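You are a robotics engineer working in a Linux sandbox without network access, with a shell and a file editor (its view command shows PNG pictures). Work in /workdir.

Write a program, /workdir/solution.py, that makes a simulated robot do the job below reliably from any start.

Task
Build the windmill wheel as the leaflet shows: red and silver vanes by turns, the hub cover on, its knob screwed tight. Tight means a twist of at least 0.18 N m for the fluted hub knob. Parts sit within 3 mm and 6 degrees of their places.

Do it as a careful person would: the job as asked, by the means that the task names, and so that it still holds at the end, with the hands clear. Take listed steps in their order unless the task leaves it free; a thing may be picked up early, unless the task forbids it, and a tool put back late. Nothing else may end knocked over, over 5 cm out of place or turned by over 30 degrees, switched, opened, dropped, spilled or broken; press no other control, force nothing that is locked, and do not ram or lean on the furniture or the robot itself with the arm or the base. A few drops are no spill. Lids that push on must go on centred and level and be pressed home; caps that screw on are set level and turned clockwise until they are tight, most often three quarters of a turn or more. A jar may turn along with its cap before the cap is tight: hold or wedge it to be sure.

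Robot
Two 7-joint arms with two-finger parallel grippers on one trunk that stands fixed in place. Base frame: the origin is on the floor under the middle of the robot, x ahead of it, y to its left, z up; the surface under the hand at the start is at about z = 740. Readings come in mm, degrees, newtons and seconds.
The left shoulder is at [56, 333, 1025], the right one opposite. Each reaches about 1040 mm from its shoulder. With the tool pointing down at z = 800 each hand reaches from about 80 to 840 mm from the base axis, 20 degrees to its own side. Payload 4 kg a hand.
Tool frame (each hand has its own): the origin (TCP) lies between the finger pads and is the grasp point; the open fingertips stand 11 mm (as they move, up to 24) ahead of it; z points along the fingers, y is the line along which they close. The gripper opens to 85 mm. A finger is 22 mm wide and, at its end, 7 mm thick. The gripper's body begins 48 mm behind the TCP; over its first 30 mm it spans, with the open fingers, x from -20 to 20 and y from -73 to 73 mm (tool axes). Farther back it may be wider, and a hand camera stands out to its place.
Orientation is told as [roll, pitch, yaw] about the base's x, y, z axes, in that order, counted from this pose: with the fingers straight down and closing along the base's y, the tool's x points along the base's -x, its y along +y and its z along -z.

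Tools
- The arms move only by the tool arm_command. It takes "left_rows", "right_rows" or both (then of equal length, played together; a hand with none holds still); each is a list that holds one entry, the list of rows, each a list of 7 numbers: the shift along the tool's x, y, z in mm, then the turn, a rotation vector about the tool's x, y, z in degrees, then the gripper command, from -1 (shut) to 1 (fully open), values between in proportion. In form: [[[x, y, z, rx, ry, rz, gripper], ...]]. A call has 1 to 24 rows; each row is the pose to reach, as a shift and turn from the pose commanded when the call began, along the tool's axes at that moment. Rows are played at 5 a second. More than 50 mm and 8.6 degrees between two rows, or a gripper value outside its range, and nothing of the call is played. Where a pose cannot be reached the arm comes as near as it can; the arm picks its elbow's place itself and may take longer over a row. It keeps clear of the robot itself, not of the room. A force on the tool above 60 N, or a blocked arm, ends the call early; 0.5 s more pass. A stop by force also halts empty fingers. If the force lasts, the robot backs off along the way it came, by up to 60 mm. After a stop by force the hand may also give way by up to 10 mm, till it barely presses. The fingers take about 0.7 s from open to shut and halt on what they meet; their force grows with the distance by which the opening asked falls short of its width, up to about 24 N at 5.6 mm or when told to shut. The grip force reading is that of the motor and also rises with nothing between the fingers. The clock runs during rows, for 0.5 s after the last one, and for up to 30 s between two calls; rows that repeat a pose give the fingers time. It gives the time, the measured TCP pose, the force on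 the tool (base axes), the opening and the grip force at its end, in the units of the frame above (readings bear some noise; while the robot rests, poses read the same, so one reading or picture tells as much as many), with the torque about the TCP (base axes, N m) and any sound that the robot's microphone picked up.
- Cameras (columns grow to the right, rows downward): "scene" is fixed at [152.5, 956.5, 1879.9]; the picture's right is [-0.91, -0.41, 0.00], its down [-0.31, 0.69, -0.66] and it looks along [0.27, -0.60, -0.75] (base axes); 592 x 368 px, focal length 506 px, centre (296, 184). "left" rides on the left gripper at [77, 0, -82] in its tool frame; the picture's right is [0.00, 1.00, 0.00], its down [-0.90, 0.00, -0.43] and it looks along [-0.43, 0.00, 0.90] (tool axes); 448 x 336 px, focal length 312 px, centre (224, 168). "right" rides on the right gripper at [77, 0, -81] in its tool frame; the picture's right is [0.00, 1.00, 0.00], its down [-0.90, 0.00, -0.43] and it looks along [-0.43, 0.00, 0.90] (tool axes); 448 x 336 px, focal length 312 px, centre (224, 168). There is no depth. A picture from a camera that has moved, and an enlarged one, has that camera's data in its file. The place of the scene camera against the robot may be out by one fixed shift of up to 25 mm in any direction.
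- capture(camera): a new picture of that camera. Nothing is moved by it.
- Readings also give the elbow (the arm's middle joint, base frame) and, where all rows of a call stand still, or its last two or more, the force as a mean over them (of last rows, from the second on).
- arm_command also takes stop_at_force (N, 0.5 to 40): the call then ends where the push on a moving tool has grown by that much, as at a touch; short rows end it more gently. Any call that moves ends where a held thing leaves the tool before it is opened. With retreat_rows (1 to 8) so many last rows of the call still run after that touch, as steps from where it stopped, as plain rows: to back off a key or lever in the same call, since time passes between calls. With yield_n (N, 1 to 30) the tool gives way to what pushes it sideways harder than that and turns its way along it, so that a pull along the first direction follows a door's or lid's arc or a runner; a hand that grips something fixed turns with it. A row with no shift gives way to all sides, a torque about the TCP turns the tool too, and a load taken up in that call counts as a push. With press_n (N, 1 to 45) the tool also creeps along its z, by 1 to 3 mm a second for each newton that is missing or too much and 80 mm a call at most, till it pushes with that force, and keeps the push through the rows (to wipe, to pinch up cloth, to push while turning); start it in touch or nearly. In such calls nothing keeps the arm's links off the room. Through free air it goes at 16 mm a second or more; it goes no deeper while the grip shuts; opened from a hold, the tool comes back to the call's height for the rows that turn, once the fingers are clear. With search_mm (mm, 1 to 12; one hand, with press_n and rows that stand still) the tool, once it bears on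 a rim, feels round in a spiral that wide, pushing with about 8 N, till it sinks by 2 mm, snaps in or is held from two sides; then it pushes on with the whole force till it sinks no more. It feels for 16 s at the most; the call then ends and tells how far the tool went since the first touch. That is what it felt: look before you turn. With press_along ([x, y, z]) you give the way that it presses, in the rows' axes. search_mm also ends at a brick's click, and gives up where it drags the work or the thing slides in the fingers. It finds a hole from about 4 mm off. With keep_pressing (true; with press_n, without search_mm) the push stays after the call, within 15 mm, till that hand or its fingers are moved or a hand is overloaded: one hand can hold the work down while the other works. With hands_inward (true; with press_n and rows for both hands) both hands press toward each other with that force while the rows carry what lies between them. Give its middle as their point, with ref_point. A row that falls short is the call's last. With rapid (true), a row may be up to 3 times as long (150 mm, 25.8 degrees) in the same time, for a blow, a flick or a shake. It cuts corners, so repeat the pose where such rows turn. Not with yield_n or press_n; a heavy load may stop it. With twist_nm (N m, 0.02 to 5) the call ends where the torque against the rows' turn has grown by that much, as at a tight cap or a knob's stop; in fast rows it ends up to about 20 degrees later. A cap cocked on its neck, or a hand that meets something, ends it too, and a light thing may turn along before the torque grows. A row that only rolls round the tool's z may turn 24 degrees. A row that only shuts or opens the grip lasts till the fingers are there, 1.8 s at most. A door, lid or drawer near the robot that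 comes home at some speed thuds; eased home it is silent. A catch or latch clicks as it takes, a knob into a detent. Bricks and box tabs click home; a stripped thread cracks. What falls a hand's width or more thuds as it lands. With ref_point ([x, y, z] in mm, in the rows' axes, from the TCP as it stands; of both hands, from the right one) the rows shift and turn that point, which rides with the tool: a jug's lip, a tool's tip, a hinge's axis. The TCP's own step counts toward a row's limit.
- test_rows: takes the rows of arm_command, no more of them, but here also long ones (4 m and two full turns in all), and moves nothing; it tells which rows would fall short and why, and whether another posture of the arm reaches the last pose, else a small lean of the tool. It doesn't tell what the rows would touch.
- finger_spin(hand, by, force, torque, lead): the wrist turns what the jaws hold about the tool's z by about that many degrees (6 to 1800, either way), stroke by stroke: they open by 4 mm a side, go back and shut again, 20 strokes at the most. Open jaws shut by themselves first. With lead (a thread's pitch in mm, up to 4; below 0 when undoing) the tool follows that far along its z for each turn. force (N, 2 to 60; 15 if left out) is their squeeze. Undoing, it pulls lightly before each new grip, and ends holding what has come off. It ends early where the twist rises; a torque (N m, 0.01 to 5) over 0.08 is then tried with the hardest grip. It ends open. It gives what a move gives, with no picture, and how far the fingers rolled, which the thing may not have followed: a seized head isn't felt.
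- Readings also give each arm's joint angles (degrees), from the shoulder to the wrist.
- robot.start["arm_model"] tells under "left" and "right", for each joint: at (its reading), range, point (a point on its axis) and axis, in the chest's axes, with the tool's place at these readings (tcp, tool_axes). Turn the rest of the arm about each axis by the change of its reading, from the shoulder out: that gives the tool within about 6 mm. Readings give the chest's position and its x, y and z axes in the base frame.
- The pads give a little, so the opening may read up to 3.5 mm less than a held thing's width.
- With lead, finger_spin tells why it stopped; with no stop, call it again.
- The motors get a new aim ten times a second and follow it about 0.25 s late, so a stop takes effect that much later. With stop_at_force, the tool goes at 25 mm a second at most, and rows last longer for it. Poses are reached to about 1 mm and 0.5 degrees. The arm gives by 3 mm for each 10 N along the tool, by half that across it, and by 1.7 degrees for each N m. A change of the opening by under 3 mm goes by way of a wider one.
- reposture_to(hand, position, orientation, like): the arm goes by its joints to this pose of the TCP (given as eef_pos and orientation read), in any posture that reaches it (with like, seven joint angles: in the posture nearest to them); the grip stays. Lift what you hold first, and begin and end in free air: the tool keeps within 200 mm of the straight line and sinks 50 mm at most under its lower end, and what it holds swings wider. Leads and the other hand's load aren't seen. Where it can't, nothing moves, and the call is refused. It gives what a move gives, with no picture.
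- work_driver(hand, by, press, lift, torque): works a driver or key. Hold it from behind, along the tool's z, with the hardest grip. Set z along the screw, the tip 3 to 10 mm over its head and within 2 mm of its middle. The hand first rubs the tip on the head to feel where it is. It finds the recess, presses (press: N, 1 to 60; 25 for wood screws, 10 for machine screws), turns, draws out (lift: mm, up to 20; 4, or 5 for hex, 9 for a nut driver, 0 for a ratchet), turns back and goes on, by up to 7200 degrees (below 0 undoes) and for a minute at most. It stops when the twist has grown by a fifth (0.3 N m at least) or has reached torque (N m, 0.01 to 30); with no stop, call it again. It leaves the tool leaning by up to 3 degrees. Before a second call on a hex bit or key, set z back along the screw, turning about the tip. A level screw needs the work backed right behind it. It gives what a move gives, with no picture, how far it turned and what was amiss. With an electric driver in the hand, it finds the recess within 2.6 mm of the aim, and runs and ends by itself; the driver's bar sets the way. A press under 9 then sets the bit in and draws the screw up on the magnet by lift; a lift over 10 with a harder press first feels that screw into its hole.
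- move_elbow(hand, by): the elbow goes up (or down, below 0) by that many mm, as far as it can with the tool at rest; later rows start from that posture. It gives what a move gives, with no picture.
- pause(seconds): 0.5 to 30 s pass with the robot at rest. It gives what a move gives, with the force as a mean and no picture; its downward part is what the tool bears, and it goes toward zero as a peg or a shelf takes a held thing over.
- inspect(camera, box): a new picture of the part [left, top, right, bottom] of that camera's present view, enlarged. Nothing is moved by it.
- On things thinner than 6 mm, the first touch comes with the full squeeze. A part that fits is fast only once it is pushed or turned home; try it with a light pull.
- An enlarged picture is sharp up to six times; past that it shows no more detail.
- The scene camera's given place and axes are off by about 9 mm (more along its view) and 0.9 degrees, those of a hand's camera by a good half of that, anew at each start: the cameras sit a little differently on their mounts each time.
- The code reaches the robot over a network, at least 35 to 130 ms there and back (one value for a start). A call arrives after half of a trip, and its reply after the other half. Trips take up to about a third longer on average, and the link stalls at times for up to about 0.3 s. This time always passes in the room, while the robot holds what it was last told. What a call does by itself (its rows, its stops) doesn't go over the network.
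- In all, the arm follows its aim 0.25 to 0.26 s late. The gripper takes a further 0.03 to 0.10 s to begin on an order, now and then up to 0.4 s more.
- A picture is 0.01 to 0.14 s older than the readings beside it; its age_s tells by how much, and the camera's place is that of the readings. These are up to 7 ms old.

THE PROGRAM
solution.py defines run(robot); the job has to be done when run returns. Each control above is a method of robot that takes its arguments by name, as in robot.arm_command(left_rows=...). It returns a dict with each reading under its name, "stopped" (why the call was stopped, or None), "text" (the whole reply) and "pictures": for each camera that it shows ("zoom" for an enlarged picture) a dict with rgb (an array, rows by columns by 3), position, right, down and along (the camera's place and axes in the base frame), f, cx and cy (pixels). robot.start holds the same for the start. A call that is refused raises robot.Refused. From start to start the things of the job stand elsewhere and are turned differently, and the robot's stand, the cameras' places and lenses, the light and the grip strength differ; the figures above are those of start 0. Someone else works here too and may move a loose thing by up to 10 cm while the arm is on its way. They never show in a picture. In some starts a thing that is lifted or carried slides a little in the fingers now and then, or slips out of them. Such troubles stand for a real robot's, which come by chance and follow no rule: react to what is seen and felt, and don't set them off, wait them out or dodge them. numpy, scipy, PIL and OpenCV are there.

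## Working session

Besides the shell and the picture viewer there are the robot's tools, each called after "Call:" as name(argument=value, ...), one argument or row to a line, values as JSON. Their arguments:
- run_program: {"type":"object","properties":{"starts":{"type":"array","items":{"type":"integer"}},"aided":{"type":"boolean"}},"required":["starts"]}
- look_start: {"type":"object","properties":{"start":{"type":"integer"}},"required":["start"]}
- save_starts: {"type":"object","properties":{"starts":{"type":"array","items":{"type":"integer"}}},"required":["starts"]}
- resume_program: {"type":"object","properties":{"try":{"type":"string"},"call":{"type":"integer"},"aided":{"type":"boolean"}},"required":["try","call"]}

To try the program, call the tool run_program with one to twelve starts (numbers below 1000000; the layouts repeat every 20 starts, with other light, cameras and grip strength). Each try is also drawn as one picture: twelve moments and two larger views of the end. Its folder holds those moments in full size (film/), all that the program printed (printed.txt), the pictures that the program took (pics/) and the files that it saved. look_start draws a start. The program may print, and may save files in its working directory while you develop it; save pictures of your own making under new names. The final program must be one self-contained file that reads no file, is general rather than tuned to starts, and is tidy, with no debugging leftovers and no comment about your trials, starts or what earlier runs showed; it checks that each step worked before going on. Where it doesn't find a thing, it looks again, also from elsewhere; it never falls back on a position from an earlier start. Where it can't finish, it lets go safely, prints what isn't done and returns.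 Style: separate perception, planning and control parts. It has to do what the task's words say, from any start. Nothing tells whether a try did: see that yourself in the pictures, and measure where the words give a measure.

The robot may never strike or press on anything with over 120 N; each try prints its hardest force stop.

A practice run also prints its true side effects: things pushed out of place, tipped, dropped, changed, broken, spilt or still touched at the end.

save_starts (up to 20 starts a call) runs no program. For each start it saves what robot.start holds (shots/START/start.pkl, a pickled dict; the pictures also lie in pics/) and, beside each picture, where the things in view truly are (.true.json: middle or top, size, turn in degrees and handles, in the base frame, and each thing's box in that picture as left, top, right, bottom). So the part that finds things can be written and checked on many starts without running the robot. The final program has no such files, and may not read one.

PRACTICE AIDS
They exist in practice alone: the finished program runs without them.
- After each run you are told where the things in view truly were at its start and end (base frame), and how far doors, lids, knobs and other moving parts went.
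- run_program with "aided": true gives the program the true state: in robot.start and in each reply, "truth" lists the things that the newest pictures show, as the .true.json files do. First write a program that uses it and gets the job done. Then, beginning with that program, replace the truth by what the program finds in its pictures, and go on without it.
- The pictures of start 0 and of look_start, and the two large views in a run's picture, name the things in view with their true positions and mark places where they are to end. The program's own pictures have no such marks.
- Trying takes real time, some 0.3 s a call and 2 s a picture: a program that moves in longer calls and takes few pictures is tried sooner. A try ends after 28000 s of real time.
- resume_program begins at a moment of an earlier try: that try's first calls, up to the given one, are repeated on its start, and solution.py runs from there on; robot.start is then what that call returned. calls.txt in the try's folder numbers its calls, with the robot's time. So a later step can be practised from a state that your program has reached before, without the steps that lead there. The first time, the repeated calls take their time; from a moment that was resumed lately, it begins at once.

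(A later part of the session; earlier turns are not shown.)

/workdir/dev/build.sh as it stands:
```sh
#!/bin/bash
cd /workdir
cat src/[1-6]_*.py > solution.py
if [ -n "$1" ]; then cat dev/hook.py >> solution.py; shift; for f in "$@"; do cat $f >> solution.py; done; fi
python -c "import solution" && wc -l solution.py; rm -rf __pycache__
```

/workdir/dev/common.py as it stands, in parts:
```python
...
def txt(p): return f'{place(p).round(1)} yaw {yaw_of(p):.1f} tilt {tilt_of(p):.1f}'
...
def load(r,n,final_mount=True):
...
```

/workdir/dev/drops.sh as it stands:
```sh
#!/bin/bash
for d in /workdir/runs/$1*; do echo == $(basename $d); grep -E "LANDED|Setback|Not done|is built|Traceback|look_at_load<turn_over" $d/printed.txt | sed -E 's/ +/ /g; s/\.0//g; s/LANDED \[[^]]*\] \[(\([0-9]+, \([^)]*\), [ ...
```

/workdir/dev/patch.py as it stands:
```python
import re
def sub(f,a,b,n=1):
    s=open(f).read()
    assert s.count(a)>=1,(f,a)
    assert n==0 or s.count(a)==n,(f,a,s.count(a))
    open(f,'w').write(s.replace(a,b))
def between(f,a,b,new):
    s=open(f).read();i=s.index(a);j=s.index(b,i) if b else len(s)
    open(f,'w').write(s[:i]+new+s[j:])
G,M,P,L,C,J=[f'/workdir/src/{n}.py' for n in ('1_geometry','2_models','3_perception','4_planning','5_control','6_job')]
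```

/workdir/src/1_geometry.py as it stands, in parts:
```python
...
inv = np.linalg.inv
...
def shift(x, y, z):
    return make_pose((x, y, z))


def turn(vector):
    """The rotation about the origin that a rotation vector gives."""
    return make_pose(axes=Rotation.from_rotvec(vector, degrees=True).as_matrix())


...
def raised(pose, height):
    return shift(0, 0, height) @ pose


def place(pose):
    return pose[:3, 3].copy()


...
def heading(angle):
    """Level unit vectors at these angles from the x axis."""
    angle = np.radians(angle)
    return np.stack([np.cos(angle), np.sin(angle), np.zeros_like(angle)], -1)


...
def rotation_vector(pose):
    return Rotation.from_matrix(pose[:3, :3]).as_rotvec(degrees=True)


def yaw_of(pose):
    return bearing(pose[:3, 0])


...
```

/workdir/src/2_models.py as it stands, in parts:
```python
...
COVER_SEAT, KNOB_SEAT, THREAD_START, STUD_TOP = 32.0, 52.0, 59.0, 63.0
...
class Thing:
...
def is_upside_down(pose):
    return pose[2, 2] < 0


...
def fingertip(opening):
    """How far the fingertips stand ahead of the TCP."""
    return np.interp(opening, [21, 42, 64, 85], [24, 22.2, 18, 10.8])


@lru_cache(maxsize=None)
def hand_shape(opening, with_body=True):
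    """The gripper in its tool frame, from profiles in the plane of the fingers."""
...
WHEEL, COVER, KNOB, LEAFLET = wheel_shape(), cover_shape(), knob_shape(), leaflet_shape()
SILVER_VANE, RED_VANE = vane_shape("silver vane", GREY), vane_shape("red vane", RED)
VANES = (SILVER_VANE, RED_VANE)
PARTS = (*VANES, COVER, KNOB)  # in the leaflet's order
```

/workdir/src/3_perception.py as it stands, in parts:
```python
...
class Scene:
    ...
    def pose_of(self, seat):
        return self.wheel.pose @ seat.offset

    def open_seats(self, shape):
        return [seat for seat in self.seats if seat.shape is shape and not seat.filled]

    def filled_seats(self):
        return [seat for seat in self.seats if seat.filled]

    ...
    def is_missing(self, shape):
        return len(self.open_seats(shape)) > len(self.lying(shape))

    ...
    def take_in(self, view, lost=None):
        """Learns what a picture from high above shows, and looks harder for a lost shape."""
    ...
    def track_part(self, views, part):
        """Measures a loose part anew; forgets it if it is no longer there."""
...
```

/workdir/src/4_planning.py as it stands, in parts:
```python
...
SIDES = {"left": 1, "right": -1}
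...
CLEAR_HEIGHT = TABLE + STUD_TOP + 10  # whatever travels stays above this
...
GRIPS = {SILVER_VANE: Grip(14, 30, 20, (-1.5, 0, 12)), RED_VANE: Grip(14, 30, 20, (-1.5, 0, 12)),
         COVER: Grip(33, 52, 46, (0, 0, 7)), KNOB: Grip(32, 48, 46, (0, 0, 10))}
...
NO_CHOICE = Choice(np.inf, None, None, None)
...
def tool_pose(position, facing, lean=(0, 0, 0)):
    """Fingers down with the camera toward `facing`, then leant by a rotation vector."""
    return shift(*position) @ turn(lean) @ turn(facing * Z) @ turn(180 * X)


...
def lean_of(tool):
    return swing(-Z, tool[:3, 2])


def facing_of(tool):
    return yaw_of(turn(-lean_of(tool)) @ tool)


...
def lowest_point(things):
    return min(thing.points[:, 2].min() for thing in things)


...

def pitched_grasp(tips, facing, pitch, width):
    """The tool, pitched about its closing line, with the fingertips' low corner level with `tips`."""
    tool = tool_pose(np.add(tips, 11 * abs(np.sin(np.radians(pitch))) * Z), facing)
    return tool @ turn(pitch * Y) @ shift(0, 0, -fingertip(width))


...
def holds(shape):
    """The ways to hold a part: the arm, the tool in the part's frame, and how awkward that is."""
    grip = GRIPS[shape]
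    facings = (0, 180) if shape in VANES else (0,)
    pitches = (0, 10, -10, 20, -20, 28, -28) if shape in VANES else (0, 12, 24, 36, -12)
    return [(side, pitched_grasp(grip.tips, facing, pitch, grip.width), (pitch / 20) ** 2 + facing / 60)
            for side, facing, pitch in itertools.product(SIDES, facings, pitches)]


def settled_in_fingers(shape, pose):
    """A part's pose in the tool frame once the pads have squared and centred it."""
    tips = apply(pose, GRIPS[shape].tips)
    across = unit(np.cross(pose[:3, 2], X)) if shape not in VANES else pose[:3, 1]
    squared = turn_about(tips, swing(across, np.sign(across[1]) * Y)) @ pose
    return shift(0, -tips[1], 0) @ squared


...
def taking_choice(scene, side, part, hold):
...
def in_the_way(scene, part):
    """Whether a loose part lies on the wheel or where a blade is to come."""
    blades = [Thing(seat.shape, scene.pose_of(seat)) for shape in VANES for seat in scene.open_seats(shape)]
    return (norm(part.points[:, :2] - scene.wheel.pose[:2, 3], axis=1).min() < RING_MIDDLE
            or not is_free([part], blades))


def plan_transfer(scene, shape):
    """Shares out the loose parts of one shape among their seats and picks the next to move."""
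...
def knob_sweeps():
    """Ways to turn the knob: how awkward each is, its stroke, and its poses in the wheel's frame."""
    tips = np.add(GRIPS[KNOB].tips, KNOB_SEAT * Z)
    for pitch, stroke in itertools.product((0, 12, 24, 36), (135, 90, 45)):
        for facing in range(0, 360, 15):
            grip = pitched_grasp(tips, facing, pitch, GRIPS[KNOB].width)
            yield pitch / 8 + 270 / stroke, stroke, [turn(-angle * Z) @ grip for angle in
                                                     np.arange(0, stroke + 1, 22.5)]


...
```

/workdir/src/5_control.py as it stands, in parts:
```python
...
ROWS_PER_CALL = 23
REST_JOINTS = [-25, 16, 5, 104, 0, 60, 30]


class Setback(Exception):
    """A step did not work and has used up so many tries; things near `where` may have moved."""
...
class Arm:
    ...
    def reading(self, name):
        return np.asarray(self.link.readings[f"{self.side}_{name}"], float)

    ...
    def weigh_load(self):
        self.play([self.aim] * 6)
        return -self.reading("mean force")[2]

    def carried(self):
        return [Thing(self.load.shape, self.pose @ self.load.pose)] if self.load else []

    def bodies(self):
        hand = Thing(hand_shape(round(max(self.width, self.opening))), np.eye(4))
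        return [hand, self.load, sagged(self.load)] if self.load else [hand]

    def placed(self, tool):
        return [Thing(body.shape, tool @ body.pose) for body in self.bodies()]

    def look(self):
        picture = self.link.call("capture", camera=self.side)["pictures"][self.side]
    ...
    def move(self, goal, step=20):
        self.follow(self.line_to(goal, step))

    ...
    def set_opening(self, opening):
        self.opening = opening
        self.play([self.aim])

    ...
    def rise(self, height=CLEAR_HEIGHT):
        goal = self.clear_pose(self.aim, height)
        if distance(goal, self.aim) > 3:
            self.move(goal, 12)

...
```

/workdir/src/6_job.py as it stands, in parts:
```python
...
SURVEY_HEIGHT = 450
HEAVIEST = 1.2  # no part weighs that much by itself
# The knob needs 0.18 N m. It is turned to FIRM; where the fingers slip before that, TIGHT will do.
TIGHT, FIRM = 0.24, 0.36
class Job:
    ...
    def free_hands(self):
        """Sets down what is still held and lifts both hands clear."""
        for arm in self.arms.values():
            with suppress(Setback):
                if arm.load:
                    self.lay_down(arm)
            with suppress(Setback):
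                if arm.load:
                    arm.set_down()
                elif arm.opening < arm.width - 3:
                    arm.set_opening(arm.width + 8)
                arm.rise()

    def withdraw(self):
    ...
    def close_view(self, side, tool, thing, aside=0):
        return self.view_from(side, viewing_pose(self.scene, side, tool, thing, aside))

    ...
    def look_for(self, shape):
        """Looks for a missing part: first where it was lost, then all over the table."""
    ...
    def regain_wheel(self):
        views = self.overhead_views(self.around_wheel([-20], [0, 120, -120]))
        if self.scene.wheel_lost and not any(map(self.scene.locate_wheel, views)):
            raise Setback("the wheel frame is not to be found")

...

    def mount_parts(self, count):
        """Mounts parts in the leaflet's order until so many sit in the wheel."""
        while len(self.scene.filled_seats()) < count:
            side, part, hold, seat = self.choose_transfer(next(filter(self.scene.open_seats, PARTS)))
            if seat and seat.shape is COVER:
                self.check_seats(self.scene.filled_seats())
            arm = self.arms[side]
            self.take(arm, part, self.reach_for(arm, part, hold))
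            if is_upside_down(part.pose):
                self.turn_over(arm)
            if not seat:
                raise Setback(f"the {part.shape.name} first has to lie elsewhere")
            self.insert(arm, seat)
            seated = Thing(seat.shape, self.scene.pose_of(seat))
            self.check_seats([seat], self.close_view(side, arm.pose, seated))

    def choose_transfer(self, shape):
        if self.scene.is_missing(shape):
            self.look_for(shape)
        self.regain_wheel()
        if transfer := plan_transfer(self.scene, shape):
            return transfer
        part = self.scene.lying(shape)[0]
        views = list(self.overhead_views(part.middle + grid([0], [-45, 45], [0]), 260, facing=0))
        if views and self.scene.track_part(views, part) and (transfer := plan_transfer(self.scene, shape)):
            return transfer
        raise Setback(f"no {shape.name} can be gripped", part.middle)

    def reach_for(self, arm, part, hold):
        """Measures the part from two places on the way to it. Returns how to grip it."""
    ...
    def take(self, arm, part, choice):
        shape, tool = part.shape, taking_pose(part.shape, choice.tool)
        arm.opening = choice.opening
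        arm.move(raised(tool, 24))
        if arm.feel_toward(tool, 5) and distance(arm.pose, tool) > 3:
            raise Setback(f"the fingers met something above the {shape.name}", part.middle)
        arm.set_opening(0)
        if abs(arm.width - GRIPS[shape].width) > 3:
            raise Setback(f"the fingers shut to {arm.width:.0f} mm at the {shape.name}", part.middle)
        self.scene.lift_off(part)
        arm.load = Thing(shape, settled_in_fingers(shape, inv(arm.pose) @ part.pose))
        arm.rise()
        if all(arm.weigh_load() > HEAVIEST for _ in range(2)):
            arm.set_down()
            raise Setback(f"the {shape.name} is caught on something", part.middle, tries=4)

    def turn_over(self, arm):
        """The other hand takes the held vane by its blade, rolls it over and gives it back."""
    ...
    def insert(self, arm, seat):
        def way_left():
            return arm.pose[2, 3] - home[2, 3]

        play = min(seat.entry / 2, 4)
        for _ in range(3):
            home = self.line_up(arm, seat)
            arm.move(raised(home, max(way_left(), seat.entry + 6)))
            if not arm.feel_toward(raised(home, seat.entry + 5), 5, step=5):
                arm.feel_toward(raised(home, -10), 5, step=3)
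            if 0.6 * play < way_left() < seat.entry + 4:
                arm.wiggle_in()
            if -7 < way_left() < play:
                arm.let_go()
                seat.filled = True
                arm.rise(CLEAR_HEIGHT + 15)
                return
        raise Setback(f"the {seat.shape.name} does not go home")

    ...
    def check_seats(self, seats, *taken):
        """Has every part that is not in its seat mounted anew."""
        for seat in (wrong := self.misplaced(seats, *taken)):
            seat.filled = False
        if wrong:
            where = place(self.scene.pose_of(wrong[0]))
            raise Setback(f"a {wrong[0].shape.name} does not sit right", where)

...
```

```bash
cd /workdir && cat > /tmp/p1.py <<'EOF'
exec(open('/workdir/dev/patch.py').read())
between(J,'    def mount_parts(self, count):','        self.regain_wheel()\n        if transfer :=','''    def mount_parts(self, count):
        """Mounts parts in the leaflet's order until so many sit in the wheel."""
        while len(self.scene.filled_seats()) < count:
            shape = next(filter(self.scene.open_seats, PARTS))
            if self.scene.is_missing(shape):
                self.look_for(shape)
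            if self.scene.open_seats(shape):
                self.carry_out(*self.choose_transfer(shape))

    def carry_out(self, side, part, hold, seat):
        if seat and seat.shape is COVER:
            self.check_seats(self.scene.filled_seats())
        arm = self.arms[side]
        self.take(arm, part, self.reach_for(arm, part, hold))
        if is_upside_down(part.pose):
            self.turn_over(arm)
        if not seat:
            raise Setback(f"the {part.shape.name} first has to lie elsewhere")
        self.insert(arm, seat)
        seated = Thing(seat.shape, self.scene.pose_of(seat))
        self.check_seats([seat], self.close_view(side, arm.pose, seated))

    def choose_transfer(self, shape):
''')
sub(J,'''        if all(arm.weigh_load() > HEAVIEST for _ in range(2)):
''','''        if arm.is_caught():
''')
sub(J,'HEAVIEST = 1.2  # no part weighs that much by itself\n','')
sub(C,'REST_JOINTS = [-25, 16, 5, 104, 0, 60, 30]\n','REST_JOINTS = [-25, 16, 5, 104, 0, 60, 30]\nHEAVIEST = 1.2  # no part weighs that much by itself\n')
sub(C,'''        return -self.reading("mean force")[2]
''','''        return -self.reading("mean force")[2]

    def is_caught(self):
        return all(self.weigh_load() > HEAVIEST for _ in range(2))

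    def resists_pull(self):
        """Lifts the held part a little and lowers it again. Returns whether it is caught."""
        start = self.pose
        self.move(raised(start, 6), 2)
        caught = self.is_caught()
        self.move(start, 2)
        return caught
''')
sub(J,'            if -7 < way_left() < play:\n','            if -7 < way_left() < play or arm.resists_pull():\n')
sub(J,'''                    arm.set_opening(arm.width + 8)
                arm.rise()
''','''                    arm.set_opening(arm.width + 8)
                arm.rise(CLEAR_HEIGHT + 20)
''')
between(L,'def pitched_grasp(','@lru_cache(maxsize=None)\ndef holds','''def pitched_grasp(shape, facing, pitch):
    """The tool in the part's frame, pitched about its closing line but reaching no lower for it.

    On a round part it also goes ahead, so that the pads still cover the widest place.
    """
    grip, corner = GRIPS[shape], 11 * np.sin(np.radians(pitch))
    tips = grip.tips + abs(corner) * Z + (0 if shape in VANES else corner) * heading(facing)
    return tool_pose(tips, facing) @ turn(pitch * Y) @ shift(0, 0, -fingertip(grip.width))


''')
between(L,'    grip = GRIPS[shape]\n    facings =','def settled_in_fingers','''    facings = (0, 180) if shape in VANES else (0,)
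    pitches = (0, 10, -10, 20, -20, 28, -28) if shape in VANES else (0, 12, 24, 36, -12)
    return [(side, pitched_grasp(shape, facing, pitch), (pitch / 20) ** 2 + facing / 60)
            for side, facing, pitch in itertools.product(SIDES, facings, pitches)]


''')
sub(L,'    tips = np.add(GRIPS[KNOB].tips, KNOB_SEAT * Z)\n','')
sub(L,'grip = pitched_grasp(tips, facing, pitch, GRIPS[KNOB].width)','grip = raised(pitched_grasp(KNOB, facing, pitch), KNOB_SEAT)')
EOF
python /tmp/p1.py && dev/build.sh dev && grep -n "pitched_grasp" dev/*.py | head; cat dev/t2.py | head -50; grep -n "Setback\|Not done" runs/024_start102/printed.txt | head -20
```

```text
1997 solution.py
dev/x_pull.py:19:        tool = pitched_grasp(spot, face, lean, 0); print(lean, strain('left', tool), tool[:3, 2])
exec(open('/workdir/dev/common.py').read())
def true_scene(s):
    th={}
    for c in ['scene','left','right']:
        for t in json.load(open(f'/workdir/shots/{s}/pics/000_{c}.true.json'))['things']: th[(t['name'],tuple(t['centre']))]=t
    sc=Scene()
    for t in true_things(th.values()):
        if t.shape is WHEEL: t.pose=level_pose((*t.pose[:2,3],740),wrap(yaw_of(t.pose),45));sc.wheel=t
        elif t.shape is LEAFLET: sc.leaflet=t
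        else: sc.loose.append(t);0
    for t in sc.loose: sc.extend_table(t)
    return sc
if __name__=='__main__':
  for s in range(20):
    sc=true_scene(s);o=[];t0=time.time()
    o.append('cal%d%d'%tuple(len(list(calibration_poses(a,sc.wheel))) for a in SIDES))
    o.append('onw%d'%sum(in_the_way(sc,p) for p in sc.loose))
    for shape in (*VANES,COVER,KNOB):
        while sc.open_seats(shape):
            t=plan_transfer(sc,shape)
            if t.seat: o.append(f"{t.side[0]}{'F' if abs(facing_of(t.hold))>90 and shape in VANES else ''}{lean_of(t.hold)[:2].round().astype(int) if norm(lean_of(t.hold))>1 else ''}")
            else:
                sc.loose.remove(t.part);sc.bare[:]=True;tool=plan_resting(sc,t.side,t.part,t.hold);t.part.pose=tool@inv(t.hold);sc.loose.append(t.part);o.append('RELAY '+t.part.shape.name+txt(t.part.pose));continue
            t.seat.filled=True;sc.loose.remove(t.part)
        o.append('|')
    p=plan_screwing(sc,[])
    o.append(f'{p.turner} {p.stroke} lean {norm(lean_of(p.grip)):.0f} tw {twist_of(p.turner,sc.wheel.pose@p.grip):.0f} rest {bearing(place(p.rest))+yaw_of(sc.wheel.pose):.0f} {norm(lean_of(p.rest)):.0f} face {facing_of(p.rest)-bearing(place(p.rest)):.0f} {strain(p.holder,sc.wheel.pose@p.rest):.1f}' if p else 'NOSCREW')
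    print(s,' '.join(o),round(time.time()-t0,1))
194:Setback: the red vane has left the right hand
203:Setback: the red vane does not lie where it was seen before
214:Setback: the red vane does not lie where it was seen before
224:Setback: the red vane does not lie where it was seen before
234:Setback: the red vane does not lie where it was seen before
244:Setback: the red vane does not lie where it was seen before
255:Setback: the red vane does not lie where it was seen before
267:Setback: the red vane does not lie where it was seen before
277:Setback: the red vane does not lie where it was seen before
289:Setback: the red vane does not lie where it was seen before
292:Not done: red vane 1; red vane 2; red vane 3; red vane 4; the hub cover; setting the knob on; screwing the knob tight; the last check
```

```bash
cd /workdir && python dev/t2.py 2>&1 | cut -c1-200
```

```text
0 cal33 onw0 l l[ 0 20] r l | r l l r | r | l | left 135 lean 0 tw 67 rest -61 36 face -0 0.0 3.9
1 cal33 onw0 l l[ 0 10] l r | l l l[ 0 10] r | r | l | right 135 lean 0 tw 66 rest 69 36 face -0 0.0 4.8
2 cal33 onw0 l l l r | l r l r | r | l | left 135 lean 0 tw 63 rest -63 36 face -0 0.0 4.8
3 cal33 onw0 l[  0 -20] l[ 0 10] l[ 0 10] r | r[  0 -10] r l[  0 -20] r | r | l[  0 -12] | right 135 lean 0 tw 75 rest 164 18 face -270 0.1 3.8
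4 cal33 onw0 l l l r | l r l r | r | l | right 135 lean 0 tw 67 rest 97 36 face -0 0.0 4.1
5 cal33 onw0 l l[  0 -10] r l | l r l r | r | l | left 135 lean 0 tw 63 rest -97 36 face -0 0.0 3.8
6 cal33 onw0 l l l r | l l[ 0 10] l r | r | l | left 135 lean 0 tw 63 rest -65 36 face -0 0.0 5.3
7 cal33 onw0 l l l r | l l l r | r | l[  0 -12] | right 135 lean 0 tw 66 rest 78 36 face 0 0.0 4.8
8 cal33 onw0 l l r[ 0 10] l | r r l r[ 0 10] | r | l | left 135 lean 0 tw 70 rest -66 36 face 0 0.0 4.9
9 cal33 onw0 l[  0 -10] l l[ 0 10] r | r[  0 -10] r l[ 0 10] r | r[  0 -12] | l[  0 -12] | right 135 lean 0 tw 62 rest 111 36 face -0 0.0 4.0
10 cal33 onw0 l l l r | l r[ 0 10] l r[ 0 10] | r | l | left 135 lean 0 tw 67 rest -68 36 face 0 0.0 4.9
11 cal33 onw0 l[  0 -28] l[ 0 20] r[ 0 10] l[ 0 10] | r[  0 -10] r l[  0 -20] r[ 0 10] | r[  0 -12] | l[  0 -36] | right 135 lean 0 tw 69 rest 113 36 face -0 0.0 3.6
12 cal33 onw0 r[  0 -20] l[  0 -28] r[ 0 10] l[ 0 10] | r[  0 -10] l[  0 -28] r r[ 0 10] | r[  0 -12] | l[  0 -24] | right 135 lean 0 tw 66 rest 110 36 face -0 0.0 3.5
13 cal33 onw0 l[ 0 10] r l[ 0 10] l[  0 -20] | l[ 0 10] r l r | r[  0 -12] | l[  0 -24] | right 135 lean 0 tw 61 rest 105 36 face -0 0.0 3.5
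14 cal33 onw0 l[ 0 10] l l r | l r l r | r | l | left 135 lean 0 tw 65 rest -97 36 face 0 0.0 4.5
15 cal33 onw0 l l r l[ 0 10] | l l l r | r | l | right 135 lean 0 tw 66 rest 68 36 face 0 0.0 4.0
16 cal33 onw0 l l l r | l r l r | r | l[  0 -12] | left 135 lean 0 tw 67 rest -60 36 face -0 0.0 3.9
17 cal33 onw0 l l l[  0 -10] r | r l r l | r | l | left 135 lean 0 tw 61 rest -68 36 face 0 0.0 3.9
18 cal33 onw0 l l l r | l l r r | r | l | right 135 lean 0 tw 68 rest 106 36 face 0 0.0 3.7
19 cal33 onw0 l l r l | l[ 0 10] r l l | r | l | left 135 lean 0 tw 67 rest -70 36 face -0 0.0 3.4
```

```bash
cd /workdir && sed -n 186,215p runs/024_start102/printed.txt | cut -c1-170; cat dev/show.py
```

```text
      FIT track_part 0.88/119 red vane [ 486.9 -212.1  744.8] yaw 0.6 tilt 2.5
[117] 259s r move<take<mount_parts n2 [ 484.  -213.4  804.3] f0 l3 w30.2 F[-0.6 -0.8  0. ] T0.02 sw0 q[ 14  36   1 108  -5  34  -9]
[118] 261s r feel_toward<take<mount_parts n7 [ 484.3 -214.1  781. ] f1 l3 w30.2 F[0.7 0.3 0.3] T-0.01 sw0 q[ 14  38   1 109  -5  31  -9]
[119] 262s r set_opening<take<mount_parts n1 [ 484.3 -214.1  781.1] f1 l3 w13.6 F[0.6 0.2 0.4] T0.01 sw0 q[ 14  38   1 109  -5  31  -9]
[120] 264s r move<rise<take n8 [ 484.3 -214.8  863.1] f1 l3 w13.6 F[0.1 0.4 0.6] T0.0 sw0 q[ 15  29   2 105  -4  44 -10]
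[121] 266s r weigh_load<take<mount_parts n6 [ 484.2 -214.8  862.9] f1 l3 w13.6 F[ 0.8  0.6 -0.9] T-0.01 sw0 q[ 15  29   2 105  -4  44 -10]
      WEIGHT -0.0 red vane
[122] 268s r travel<send<line_up n8 [606.8 -28.2 862.1] f-34 l0 w0.2 F[-1.3  1.3  0.1] T0.01 sw8 q[ 34  52  13  60 -11  69 -57] stopped in row 8 (right hand): the held th
Setback: the red vane has left the right hand
[123] 273s r travel<send<view_from n19 [ 606.7  -65.5 1013. ] f90 l25 w85.1 F[ 0.2 -0.4 -0.3] T0.01 sw22 q[ -1  40 -29  64  -5  69  71]
[124] view 31 right view_from<overhead_views<look_for
      WHEEL True wheel frame [594.4  29.7 740. ] yaw 4.4 tilt 0.0 (0.85, 354)
      SEEN 0.68/122 red vane [530.7 -96.3 740.7] yaw -36.7 tilt 17.7
[125] 278s r travel<park<send n16 [ 398.6 -520.3  959.8] f-0 l1 w85.1 F[ 0.6 -0.3  0.3] T0.02 sw0 q[-28  17   2 104   0  60  30]
[126] 283s l travel<send<view_from n18 [ 518.7 -133.9  840.3] f-36 l8 w84.9 F[ 0.2 -0.5  0.6] T-0.01 sw8 q[ 43  52  -7  64  10  57 -16]
[127] view 32 left view_from<close_view<reach_for
      FIT track_part 0.35/120 red vane [529.9 -95.7 738.8] yaw -33.5 tilt 10.7
Setback: the red vane does not lie where it was seen before
[128] 284s l set_opening<free_hands n1 [ 518.7 -133.8  840.3] f-36 l8 w84.9 F[-0.4  0.3  0.3] T0.0 sw8 q[ 43  52  -7  64  10  57 -16]
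[129] 288s l travel<park<send n18 [398.2 520.9 961.1] f0 l0 w84.9 F[0.5 0.4 0.8] T-0.02 sw1 q[-25  16   6 104  -2  60  32]
[130] 292s r travel<send<view_from n15 [ 560.8 -153.6 1014.3] f90 l26 w85.1 F[ 0.2  0.1 -0.2] T-0.01 sw18 q[-12  32 -29  78 -10  68  81]
[131] view 33 right view_from<overhead_views<look_for
      SEEN 0.74/123 red vane [533.  -91.4 739.9] yaw -39.6 tilt 28.9
      SEEN 0.70/95 red vane [ 488.8 -293.   751.1] yaw 0.1 tilt 2.3
[132] 298s r travel<park<send n15 [ 400.1 -519.1  960.1] f0 l0 w85.1 F[ 0.2 -0.6  0.8] T0.02 sw1 q[-28  16   2 104  -1  60  30]
[133] 302s l travel<send<view_from n19 [ 500.1 -156.5  860.3] f-37 l29 w84.9 F[-0.4  0.2  0. ] T-0.02 sw5 q[ 60  56  -2  58  33  70 -37]
[134] view 34 left view_from<close_view<reach_for
      FIT track_part 0.34/119 red vane [534.5 -88.2 739.4] yaw -29.1 tilt 24.9
Setback: the red vane does not lie where it was seen before
[135] 304s l set_opening<free_hands n1 [ 500.2 -156.   860.5] f-37 l29 w84.9 F[-0.6 -0.5  0.9] T-0.01 sw2 q[ 60  56  -2  58  33  69 -37]
# show.py run:view ... [-t] draws believed things (or truth with -t); -r raw
exec(open('/workdir/dev/common.py').read())
ims=[];A=[a for a in sys.argv[1:] if a[0]!='-'];k=1 if '-s' in sys.argv else 2
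for a in A:
    r,ns=a.split(':')
    for n in ns.split(','):
        v,sc=load(r,n)
        th=[] if '-r' in sys.argv else true_things(v.truth) if '-t' in sys.argv else sc.things()+v.carried+[v.fingers]
        ims.append(draw(v,th,k=k,text=f"{r}:{n} {v.d['side']} {v.d['where']}"))
sheet(ims,min(len(ims),4//k))
```

```bash
cd /workdir && python dev/show.py 24.102:31,32 -r && cat > /tmp/t102.py <<'EOF'
exec(open('/workdir/dev/common.py').read())
v,sc=load('24.102',31)
t0=time.time();sc.take_in(v,lost=RED_VANE);print(time.time()-t0)
for p in sc.loose: print(p.shape.name,txt(p.pose))
part=sc.loose[-1]
v2,_=load('24.102',32)
print(sc.track_part([v2],part),txt(part.pose), rotation_vector(inv(turn(yaw_of(part.pose)*Z))@part.pose))
print('lowest',lowest_point([part]),'blocker',in_the_way(sc,part))
for side,hold,c in holds(RED_VANE):
    ch=taking_choice(sc,side,part,hold)
    if ch is not NO_CHOICE: print(side,facing_of(hold).round(),lean_of(hold).round(),round(c,1),round(ch.cost,1),lean_of(ch.tool).round())
t=plan_transfer(sc,RED_VANE);print(t.side,txt(t.part.pose),t.seat is not None)
EOF
python /tmp/t102.py
```

```text
0.7763752937316895
hub cover [ 681.2 -268.8  743.3] yaw -6.7 tilt 0.8
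red vane [ 487.4 -295.   741.2] yaw 0.9 tilt 1.8
knob [685.1 228.8 745.2] yaw -16.3 tilt 6.1
red vane [500.3 253.6 743.1] yaw 5.0 tilt 7.3
red vane [644.  345.9 739. ] yaw 3.9 tilt 1.8
red vane [ 520.3 -103.6  746. ] yaw -38.6 tilt 54.6
True [ 520.9 -104.5  745.4] yaw -38.0 tilt 54.7 [-54.45  -5.31  -2.73]
lowest 738.836808019117 blocker False
left -0.0 [-0. 10.  0.] 0.2 17.2 [-23.  25.   0.]
left 180.0 [ 0. 10. -0.] 3.2 17.9 [-23.  25.   0.]
left [ 520.9 -104.5  745.4] yaw -38.0 tilt 54.7 True
```

View /workdir/v/a.png

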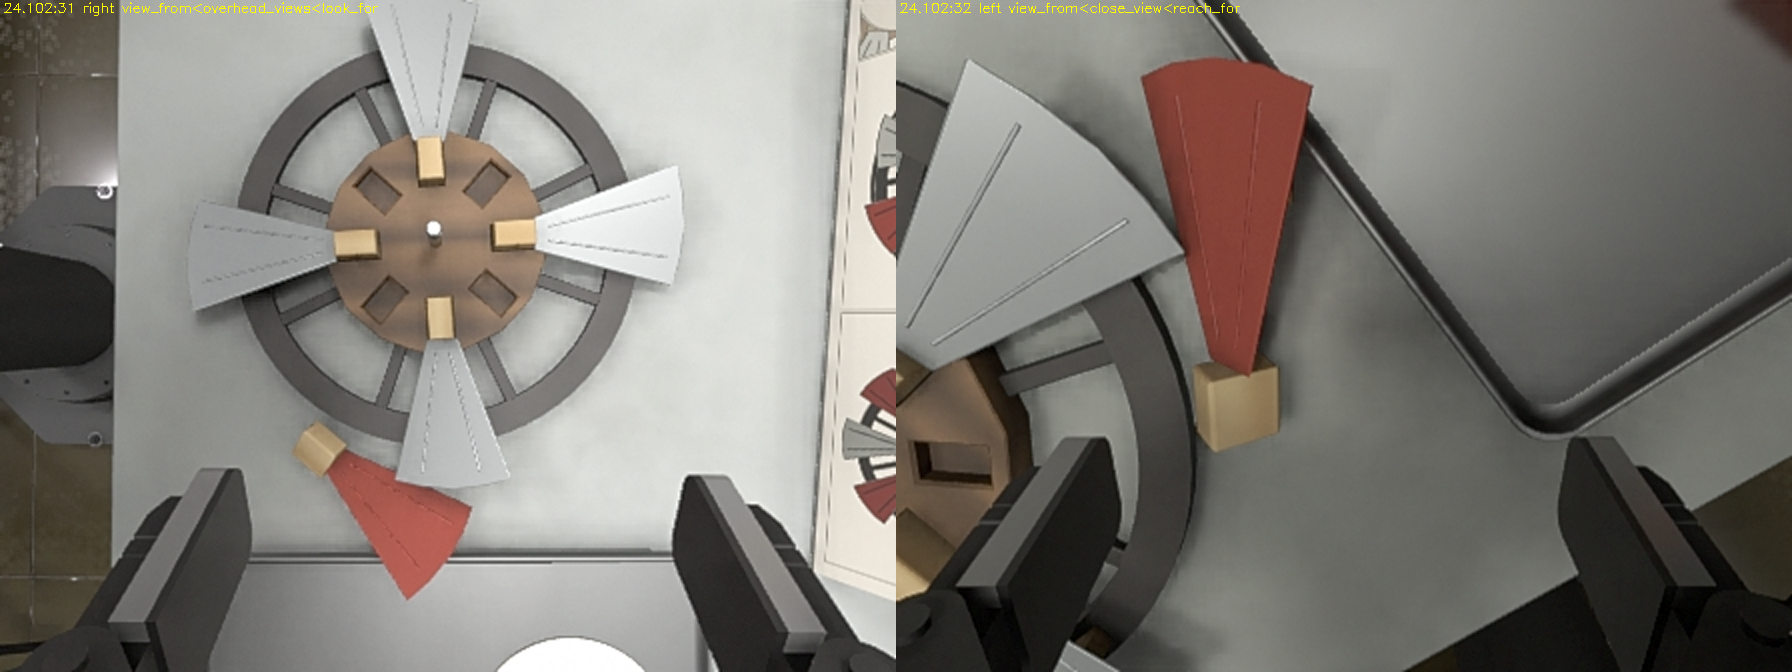

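Call:
run_program(
  starts=[102,111],
)

```text
start 102: the program ran to its end; ended at 673 s after 318 calls; force stops 0; side effects: none; picture: runs/025_start102/film.png
truly, at the start (base frame, mm): windmill wheel frame middle [597.0, 33.0, 771.0], turned -176.0 degrees; silver windmill vane middle [455.0, 491.0, 754.0], turned 107.0 degrees; red windmill vane middle [545.0, 255.0, 756.0], turned 4.0 degrees; silver windmill vane middle [539.0, 339.0, 756.0], turned 4.0 degrees; red windmill vane middle [531.0, -212.0, 756.0], turned 1.0 degrees; silver windmill vane middle [562.0, 470.0, 756.0], turned -98.0 degrees; red windmill vane middle [686.0, 348.0, 756.0], turned 4.0 degrees; silver windmill vane middle [525.0, -455.0, 754.0], turned -69.0 degrees; red windmill vane middle [532.0, -296.0, 756.0], turned 1.0 degrees; windmill hub cover middle [681.0, -270.0, 754.0], turned -180.0 degrees; fluted hub knob middle [687.0, 232.0, 756.0], turned 114.0 degrees; windmill vane tray middle [617.0, 344.0, 747.0], turned -86.0 degrees; windmill parts tray middle [611.0, -294.0, 747.0], turned -89.0 degrees
truly, at the end (base frame, mm): windmill wheel frame middle [604.0, 33.0, 771.0], turned -176.0 degrees; silver windmill vane middle [515.0, 27.0, 760.0], turned -176.0 degrees; red windmill vane middle [545.0, -35.0, 760.0], turned -131.0 degrees; silver windmill vane middle [694.0, 39.0, 760.0], turned 4.0 degrees; red windmill vane middle [672.0, -26.0, 760.0], turned -41.0 degrees; silver windmill vane middle [610.0, -56.0, 760.0], turned -87.0 degrees; red windmill vane middle [663.0, 101.0, 760.0], turned 49.0 degrees; silver windmill vane middle [597.0, 123.0, 760.0], turned 95.0 degrees; red windmill vane middle [536.0, 92.0, 760.0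], turned 139.0 degrees; windmill hub cover middle [605.0, 33.0, 782.0], turned -153.0 degrees; fluted hub knob middle [604.0, 33.0, 804.0], turned 60.0 degrees; windmill vane tray middle [617.0, 344.0, 747.0], turned -86.0 degrees; windmill parts tray middle [611.0, -294.0, 747.0], turned -89.0 degrees
6
[318] 673s l travel<park<withdraw n15 [399.  519.4 961.6] f0 l0 w85.2 F[ 0.3 -0.5 -0.4] T-0.01 sw2 q[-31  16  -2 104   1  60  28]
The windmill wheel is built and its knob is tight.
                                                                                                                                                                                                                                                                                                                                                                                                                                                                                                                                                                                                                                                                                                                                                                                                                                                                                                                                                                                                                                                                                                                                                                                                                                                                                                                                                                                                                                                                                                                                                                                                                                                                                                                                                                                                                                                                                                                                                                                        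                                                                                                                                                                                                                                                                                                                                                                                                    
cpu 27 views 59

start 111: the program ran to its end; ended at 724 s after 334 calls; force stops 0; side effects: none; picture: runs/025_start111/film.png
truly, at the start (base frame, mm): windmill wheel frame middle [715.0, -80.0, 771.0], turned -90.0 degrees; silver windmill vane middle [694.0, 383.0, 756.0], turned 75.0 degrees; red windmill vane middle [600.0, 177.0, 756.0], turned -5.0 degrees; silver windmill vane middle [607.0, 260.0, 756.0], turned -5.0 degrees; red windmill vane middle [666.0, -285.0, 756.0], turned 1.0 degrees; silver windmill vane middle [795.0, 378.0, 755.0], turned 91.0 degrees; red windmill vane middle [748.0, 224.0, 756.0], turned 1.0 degrees; silver windmill vane middle [741.0, -503.0, 756.0], turned 76.0 degrees; red windmill vane middle [667.0, -368.0, 756.0], turned 1.0 degrees; windmill hub cover middle [815.0, -367.0, 754.0], turned 1.0 degrees; fluted hub knob middle [874.0, 26.0, 752.0], turned -15.0 degrees; windmill parts tray middle [745.0, -367.0, 747.0], turned -89.0 degrees; windmill vane tray middle [685.0, 254.0, 747.0], turned -95.0 degrees
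truly, at the end (base frame, mm): windmill wheel frame middle [714.0, -86.0, 771.0], turned -93.0 degrees; silver windmill vane middle [719.0, 4.0, 760.0], turned 87.0 degrees; red windmill vane middle [781.0, -26.0, 760.0], turned 42.0 degrees; silver windmill vane middle [803.0, -90.0, 760.0], turned -3.0 degrees; red windmill vane middle [647.0, -146.0, 760.0], turned -137.0 degrees; silver windmill vane middle [624.0, -81.0, 760.0], turned 177.0 degrees; red windmill vane middle [774.0, -152.0, 760.0], turned -47.0 degrees; silver windmill vane middle [709.0, -175.0, 760.0], turned -93.0 degrees; red windmill vane middle [654.0, -19.0, 760.0], turned 132.0 degrees; windmill hub cover middle [714.0, -85.0, 782.0], turned 28.0 degrees; fluted hub knob middle [714.0, -86.0, 804.0], turned -35.0 degrees; windmill parts tray middle [745.0, -367.0, 747.0], turned -89.0 degrees; windmill vane tray middle [685.0, 254.0, 747.0], turned -95.0 degrees
1.7
[334] 724s r travel<park<withdraw n16 [ 400.1 -518.   961.4] f0 l0 w84.9 F[0.7 0.6 0.2] T0.0 sw0 q[-26  16   4 104  -1  60  30]
The windmill wheel is built and its knob is tight.
                                                                                                                                                                                                                                                                                                                                                                                                                                                                                                                                                                                                                                                                                                                                                                                                                                                                                                                                                                                                                                                                                                                                                                                                                                                                                                        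                                                                                                                                                                                                                                                                                                                                                                                                                                                                                                                                                                                                                                                                                                                                                                                                                                                                                                                                                                                                                                                                                    
cpu 25 views 62
```

```bash
cd /workdir && cat dev/x_pull.py; ls runs | grep -E "start(0|20|40|100|1060)$"
```

```text
def run(robot):
    job = Job(robot); R, Lf = job.arms['right'], job.arms['left']; link = R.link
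    R.opening = 0
    def feel(tag, s=1.0):
        r = link.call('pause', seconds=s)
        print('   ', tag, place(R.pose), R.width, 'F', R.reading('contact_force'), 'T', R.reading('torque'), '| L', place(Lf.pose), Lf.reading('contact_force'))
    def truth():
        R.look(); print([(t['name'][9:], t['centre'], t['yaw'], t['tilt']) for t in _S['truth'] if 'cover' in t['name'] or 'parts' in t['name']])
    base = R.pose
    feel('grip')
    for h in (5, 10, 20, 30):
        R.move(raised(base, h), 5)
        for _ in range(4): feel(f'up{h}')
        truth()
    R.move(base, 5)
    spot = np.array([660, -327, 744.]); face = bearing(spot - SHOULDERS['left'])
    for lean in (35, 40, 45, 50, 55):
        tool = pitched_grasp(spot, face, lean, 0); print(lean, strain('left', tool), tool[:3, 2])
        if strain('left', raised(tool, 60)) < 1: break
    Lf.opening = 0
    Lf.travel(raised(tool, 100) @ shift(0, 0, -70), [])
    Lf.move(raised(tool, 30))
    Lf.feel_toward(raised(tool, -8), 4)
    Lf.press([Lf.aim] * 6, 25, keep_pressing=True)
    feel('held'); truth()
    for h in (3, 6, 9, 12, 15, 20, 25, 35):
        R.move(raised(base, h), 2)
        feel(f'pull{h}'); truth()
010_start0
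011_start0
012_start0
015_start0
019_start20
024_start100
```

```bash
cd /workdir && dev/drops.sh 025 200; grep -h TWIST runs/025_*/printed.txt; grep -n "view .* reach_for\|Setback\|WEIGHT.*cover" runs/024_start100/printed.txt | tail -22 | cut -c1-140; cut -c1-170 runs/012_start0/printed.txt | grep -v "^\[[0-9]" | head -50
```

```text
== 025_start102
The windmill wheel is built and its knob is tight.
== 025_start111
The windmill wheel is built and its knob is tight.
      TWIST 0.381
      TWIST 0.381
67:[35] view 14 left reach_for<mount_parts
96:[55] view 18 right reach_for<mount_parts
126:[76] view 22 left reach_for<mount_parts
156:[97] view 26 left reach_for<mount_parts
185:[117] view 30 right reach_for<mount_parts
214:[137] view 34 left reach_for<mount_parts
242:[156] view 38 right reach_for<mount_parts
270:[175] view 42 left reach_for<mount_parts
318:[197] view 47 right reach_for<mount_parts
325:      WEIGHT 1.82 hub cover
327:      WEIGHT 2.03 hub cover
330:Setback: the hub cover is caught on something
360:[216] view 51 right reach_for<mount_parts
367:      WEIGHT 2.01 hub cover
369:      WEIGHT 2.31 hub cover
372:Setback: the hub cover is caught on something
402:[235] view 55 right reach_for<mount_parts
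409:      WEIGHT 1.97 hub cover
411:      WEIGHT 2.05 hub cover
414:Setback: the hub cover is caught on something
    grip [ 733.5 -328.2  777.3] 33.7 F [ 0.9 -1.3  1.9] T [-0.1   0.   -0.06] | L [400.1 520.  958.9] [-0.2  0.2  0.3]
    up5 [ 733.2 -327.9  780.8] 33.7 F [ 0.4  0.1 -2.4] T [ 0.01 -0.02 -0.03] | L [400.2 520.  958.9] [-0.1 -0.4 -0.1]
    up5 [ 733.2 -327.9  780.8] 33.7 F [ 1.  0. -2.] T [ 0.04  0.03 -0.08] | L [400.2 520.  958.9] [ 1.1 -0.9  0.7]
    up5 [ 733.2 -327.9  780.8] 33.7 F [ 1.1 -0.2 -1.3] T [ 0.    0.   -0.14] | L [400.2 520.  958.9] [ 0.  -0.4  0.4]
    up5 [ 733.2 -327.9  780.8] 33.7 F [-0.1  0.  -1.6] T [-0.03  0.01 -0.02] | L [400.2 520.  958.9] [-1.3 -0.2  0.7]
[('hub cover', [733.0, -328.0, 758.0], 90.0, 1), ('parts tray', [580.0, -309.0, 749.0], -90.0, 1)]
    up10 [ 733.2 -327.8  786.6] 33.7 F [-0.9  0.3 -1.8] T [-0.05 -0.02 -0.12] | L [400.2 520.  958.9] [-0.1  0.6  0.6]
    up10 [ 733.1 -327.8  786.6] 33.7 F [-0.1 -0.3 -2.5] T [ 0.07 -0.01 -0.11] | L [400.2 520.  958.9] [ 0.3 -0.5 -0.4]
    up10 [ 733.1 -327.8  786.6] 33.7 F [-0.2  0.  -1.9] T [0.07 0.03 0.01] | L [400.2 520.  958.9] [-0.1  0.4 -0.2]
    up10 [ 733.1 -327.8  786.6] 33.7 F [ 0.2  0.7 -1.2] T [ 0.03  0.   -0.01] | L [400.2 520.  958.9] [-1.  -0.3 -0.5]
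[('hub cover', [733.0, -328.0, 764.0], 90.0, 2), ('parts tray', [580.0, -309.0, 752.0], -90.0, 2)]
    up20 [ 733.5 -328.5  797.2] 33.7 F [ 0.2  0.1 -2.6] T [0.1  0.01 0.02] | L [400.2 520.  958.9] [ 0.  -0.1  0.4]
    up20 [ 733.5 -328.5  797.2] 33.7 F [-0.1  0.3 -1.6] T [ 0.06 -0.02 -0.05] | L [400.2 520.  958.9] [-0.3 -0.9  0.2]
    up20 [ 733.6 -328.5  797.3] 33.7 F [-0.5 -0.4 -1.4] T [ 0.04  0.02 -0.04] | L [400.2 520.  958.9] [ 0.3 -0.2 -0.8]
    up20 [ 733.6 -328.5  797.3] 33.7 F [-0.2 -0.2 -2. ] T [-0.04  0.03 -0.13] | L [400.2 520.  958.9] [ 0.2  0.3 -0.1]
[('hub cover', [733.0, -328.0, 775.0], 90.0, 4), ('parts tray', [581.0, -310.0, 757.0], -90.0, 4)]
    up30 [ 733.7 -328.   807. ] 33.7 F [-0.2  0.3 -2. ] T [ 0.01 -0.02 -0.05] | L [400.2 520.  958.9] [-0.1 -0.4  1. ]
    up30 [ 733.8 -328.   807.1] 33.7 F [-0.6 -0.9 -1.9] T [ 0.01 -0.02 -0.09] | L [400.2 520.  958.9] [0.8 0.4 0. ]
    up30 [ 733.8 -328.1  807.1] 33.7 F [ 0.4  0.5 -1.3] T [ 0.08 -0.03 -0.06] | L [400.2 520.  958.9] [-0.3 -0.8 -0.5]
    up30 [ 733.8 -328.1  807.1] 33.7 F [-0.5  0.1 -1.7] T [-0.03 -0.02 -0.07] | L [400.2 520.  958.9] [ 0.4 -1.2  0.2]
[('hub cover', [734.0, -328.0, 785.0], 91.0, 5), ('parts tray', [582.0, -311.0, 762.0], -89.0, 5)]
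35 0.17302348623032912 [ 0.39 -0.42 -0.82]
    held [ 735.1 -329.9  777.5] 33.7 F [ 4.1 -2.4 -3.2] T [-0.01 -0.1  -0.18] | L [ 652.  -319.3  769.4] [-8.5  9.5 24.5]
[('hub cover', [735.0, -330.0, 755.0], 91.0, 0), ('parts tray', [581.0, -314.0, 747.0], -89.0, 0)]
    pull3 [ 735.1 -330.1  777.5] 33.7 F [ 6.9 -1.4 -6.4] T [-0.02 -0.14 -0.12] | L [ 652.1 -319.5  769.4] [-9.5  8.9 22.6]
[('hub cover', [735.0, -330.0, 755.0], 91.0, 0), ('parts tray', [581.0, -314.0, 747.0], -89.0, 0)]
    pull6 [ 732.5 -329.8  780.9] 33.7 F [ 6.3 -2.2 -9.7] T [-0.06 -0.15 -0.13] | L [ 652.2 -319.6  769.4] [-9.1  7.9 23.3]
[('hub cover', [735.0, -330.0, 755.0], 91.0, 0), ('parts tray', [581.0, -314.0, 747.0], -89.0, 0)]
    pull9 [ 732.1 -329.8  782.1] 33.7 F [  5.3  -4.3 -13.6] T [-0.06 -0.08 -0.09] | L [ 652.3 -319.8  769.4] [-9.1  7.6 23.5]
[('hub cover', [735.0, -330.0, 755.0], 91.0, 0), ('parts tray', [582.0, -314.0, 747.0], -89.0, 0)]
Traceback (most recent call last):
  File "solution.py", line 1714, in run
    R.move(raised(base, h), 2)
    ~~~~~~^^^^^^^^^^^^^^^^^^^^
  File "solution.py", line 1222, in move
    self.follow(self.line_to(goal, step))
    ~~~~~~~~~~~^^^^^^^^^^^^^^^^^^^^^^^^^^
  File "solution.py", line 1215, in follow
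    raise Setback(f"the {self.side} arm was stopped: {self.link.readings['stopped']}")
<run_path>.Setback: the right arm was stopped: stopped in row 5 (right hand): the held thing left the tool; the commanded pose is now the measured one
```

```bash
cd /workdir && python dev/show.py 24.100:46,47 -r; sed -n 308,330p runs/024_start100/printed.txt | cut -c1-150; python - <<'EOF'
import json
for s in range(20):
    th={}
    for c in ['scene','left','right']:
        for t in json.load(open(f'/workdir/shots/{s}/pics/000_{c}.true.json'))['things']: th[t['name']]=t
    import numpy as np
    tr,cv=th['windmill parts tray'],th['windmill hub cover']
    a=np.radians(tr['yaw']);d=np.array(cv['centre'])-tr['centre']
    print(s,tr['size'],'cover in tray',round(d[0]*np.cos(a)+d[1]*np.sin(a)),round(-d[0]*np.sin(a)+d[1]*np.cos(a)),cv['centre'],cv['tilt'],cv['yaw'])
EOF
```

```text
      FIT <genexpr> 0.87/108 red vane [544.1 -28.  749.9] yaw -128.7 tilt 1.8
      FIT <genexpr> 0.71/107 silver vane [578.  -37.7 748.2] yaw -83.5 tilt 0.5
      FIT <genexpr> 0.77/105 silver vane [576.8 -38.6 745.3] yaw -83.3 tilt 5.3
      FIT <genexpr> 0.85/107 red vane [608.6 -21.  748. ] yaw -38.7 tilt 0.4
      FIT <genexpr> 0.85/109 red vane [608.1 -20.8 750.6] yaw -38.6 tilt 1.8
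[193] 380s l travel<park<send n15 [400.3 520.3 958.8] f0 l0 w85.2 F[ 0.5 -0.8 -0.2] T-0.04 sw3 q[-34  17  -6 104   2  60  27]
[194] 383s r travel<send<view_from n11 [ 719.6 -360.   839.1] f-3 l1 w84.9 F[ 0.1 -0.6 -0.2] T-0.03 sw1 q[-2 60  2 46 -2 75  1]
[195] view 46 right view_from<close_view<reach_for
      FIT track_part 0.92/92 hub cover [ 733.4 -326.3  745.6] yaw -2.4 tilt 0.1
[196] 385s r move<reach_for<mount_parts n4 [ 732.7 -326.4  807.6] f-3 l0 w67.8 F[-0.5  0.1 -0.3] T0.0 sw0 q[ 1 63  2 46 -2 71 -2]
[197] view 47 right reach_for<mount_parts
      FIT track_part 0.76/81 hub cover [ 733.6 -326.4  746.3] yaw -6.4 tilt 0.1
[198] 386s r move<take<mount_parts n2 [ 733.5 -326.5  800.7] f-7 l0 w51.9 F[0.6 0.5 0.8] T-0.02 sw1 q[ 1 63  2 46 -2 71 -6]
[199] 388s r feel_toward<take<mount_parts n8 [ 732.8 -327.1  775.5] f-7 l0 w51.9 F[-0.6  0.4  0.1] T-0.04 sw1 q[ 1 65  2 47 -2 68 -6]
[200] 390s r set_opening<take<mount_parts n1 [ 733.7 -326.6  777.4] f-7 l0 w33.5 F[-0.2 -0.4  2.2] T0.01 sw1 q[ 1 65  2 47 -2 68 -6]
[201] 392s r move<rise<take n7 [ 733.3 -327.5  844. ] f-7 l0 w33.5 F[ 0.5  0.2 -1.1] T-0.04 sw0 q[ 1 61  2 44 -2 75 -6]
[202] 394s r weigh_load<take<mount_parts n6 [ 732.9 -327.4  843.5] f-7 l0 w33.5 F[ 0.6  0.2 -1.6] T-0.04 sw0 q[ 1 61  2 44 -2 76 -6]
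      WEIGHT 1.82 hub cover
[203] 395s r weigh_load<take<mount_parts n6 [ 733.  -327.4  843.6] f-7 l0 w33.5 F[-0.1  0.  -1.9] T-0.1 sw0 q[ 1 61  2 44 -2 76 -6]
      WEIGHT 2.03 hub cover
[204] 399s r feel_toward<set_down<take n17 [ 733.6 -327.3  777.8] f-7 l0 w33.5 F[0.5 0.4 0. ] T-0.22 sw1 q[ 1 65  2 47 -2 68 -6] stopped in row 16 (ri
[205] 400s r set_opening<let_go<set_down n1 [ 733.6 -327.3  777.8] f-7 l0 w46.4 F[-0.3  0.9  0.4] T0.02 sw1 q[ 1 65  2 47 -2 68 -6]
Setback: the hub cover is caught on something
0 [270.0, 310.0, 14.0] cover in tray 19 153 [733.0, -327.0, 755.0] 0 90.0
1 [270.0, 310.0, 14.0] cover in tray -10 76 [616.0, -238.0, 754.0] 0 -4.0
2 [270.0, 310.0, 14.0] cover in tray -23 70 [681.0, -270.0, 754.0] 0 -180.0
3 [270.0, 310.0, 14.0] cover in tray 40 78 [690.0, -422.0, 754.0] 0 82.0
4 [270.0, 310.0, 14.0] cover in tray 23 83 [687.0, -280.0, 754.0] 0 132.0
5 [270.0, 310.0, 14.0] cover in tray -30 77 [744.0, -363.0, 754.0] 0 65.0
6 [270.0, 310.0, 14.0] cover in tray -44 78 [668.0, -297.0, 754.0] 0 -156.0
7 [270.0, 310.0, 14.0] cover in tray -42 86 [664.0, -224.0, 754.0] 0 80.0
8 [270.0, 310.0, 14.0] cover in tray -43 51 [599.0, -316.0, 754.0] 0 -6.0
9 [270.0, 310.0, 14.0] cover in tray -5 84 [749.0, -329.0, 754.0] 0 113.0
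10 [270.0, 310.0, 14.0] cover in tray -33 53 [597.0, -307.0, 754.0] 0 0.0
11 [270.0, 310.0, 14.0] cover in tray 1 70 [815.0, -367.0, 754.0] 0 1.0
12 [270.0, 310.0, 14.0] cover in tray 41 53 [745.0, -443.0, 754.0] 0 -6.0Traceback (most recent call last):
  File "<stdin>", line 7, in <module>
KeyError: 'windmill parts tray'
```

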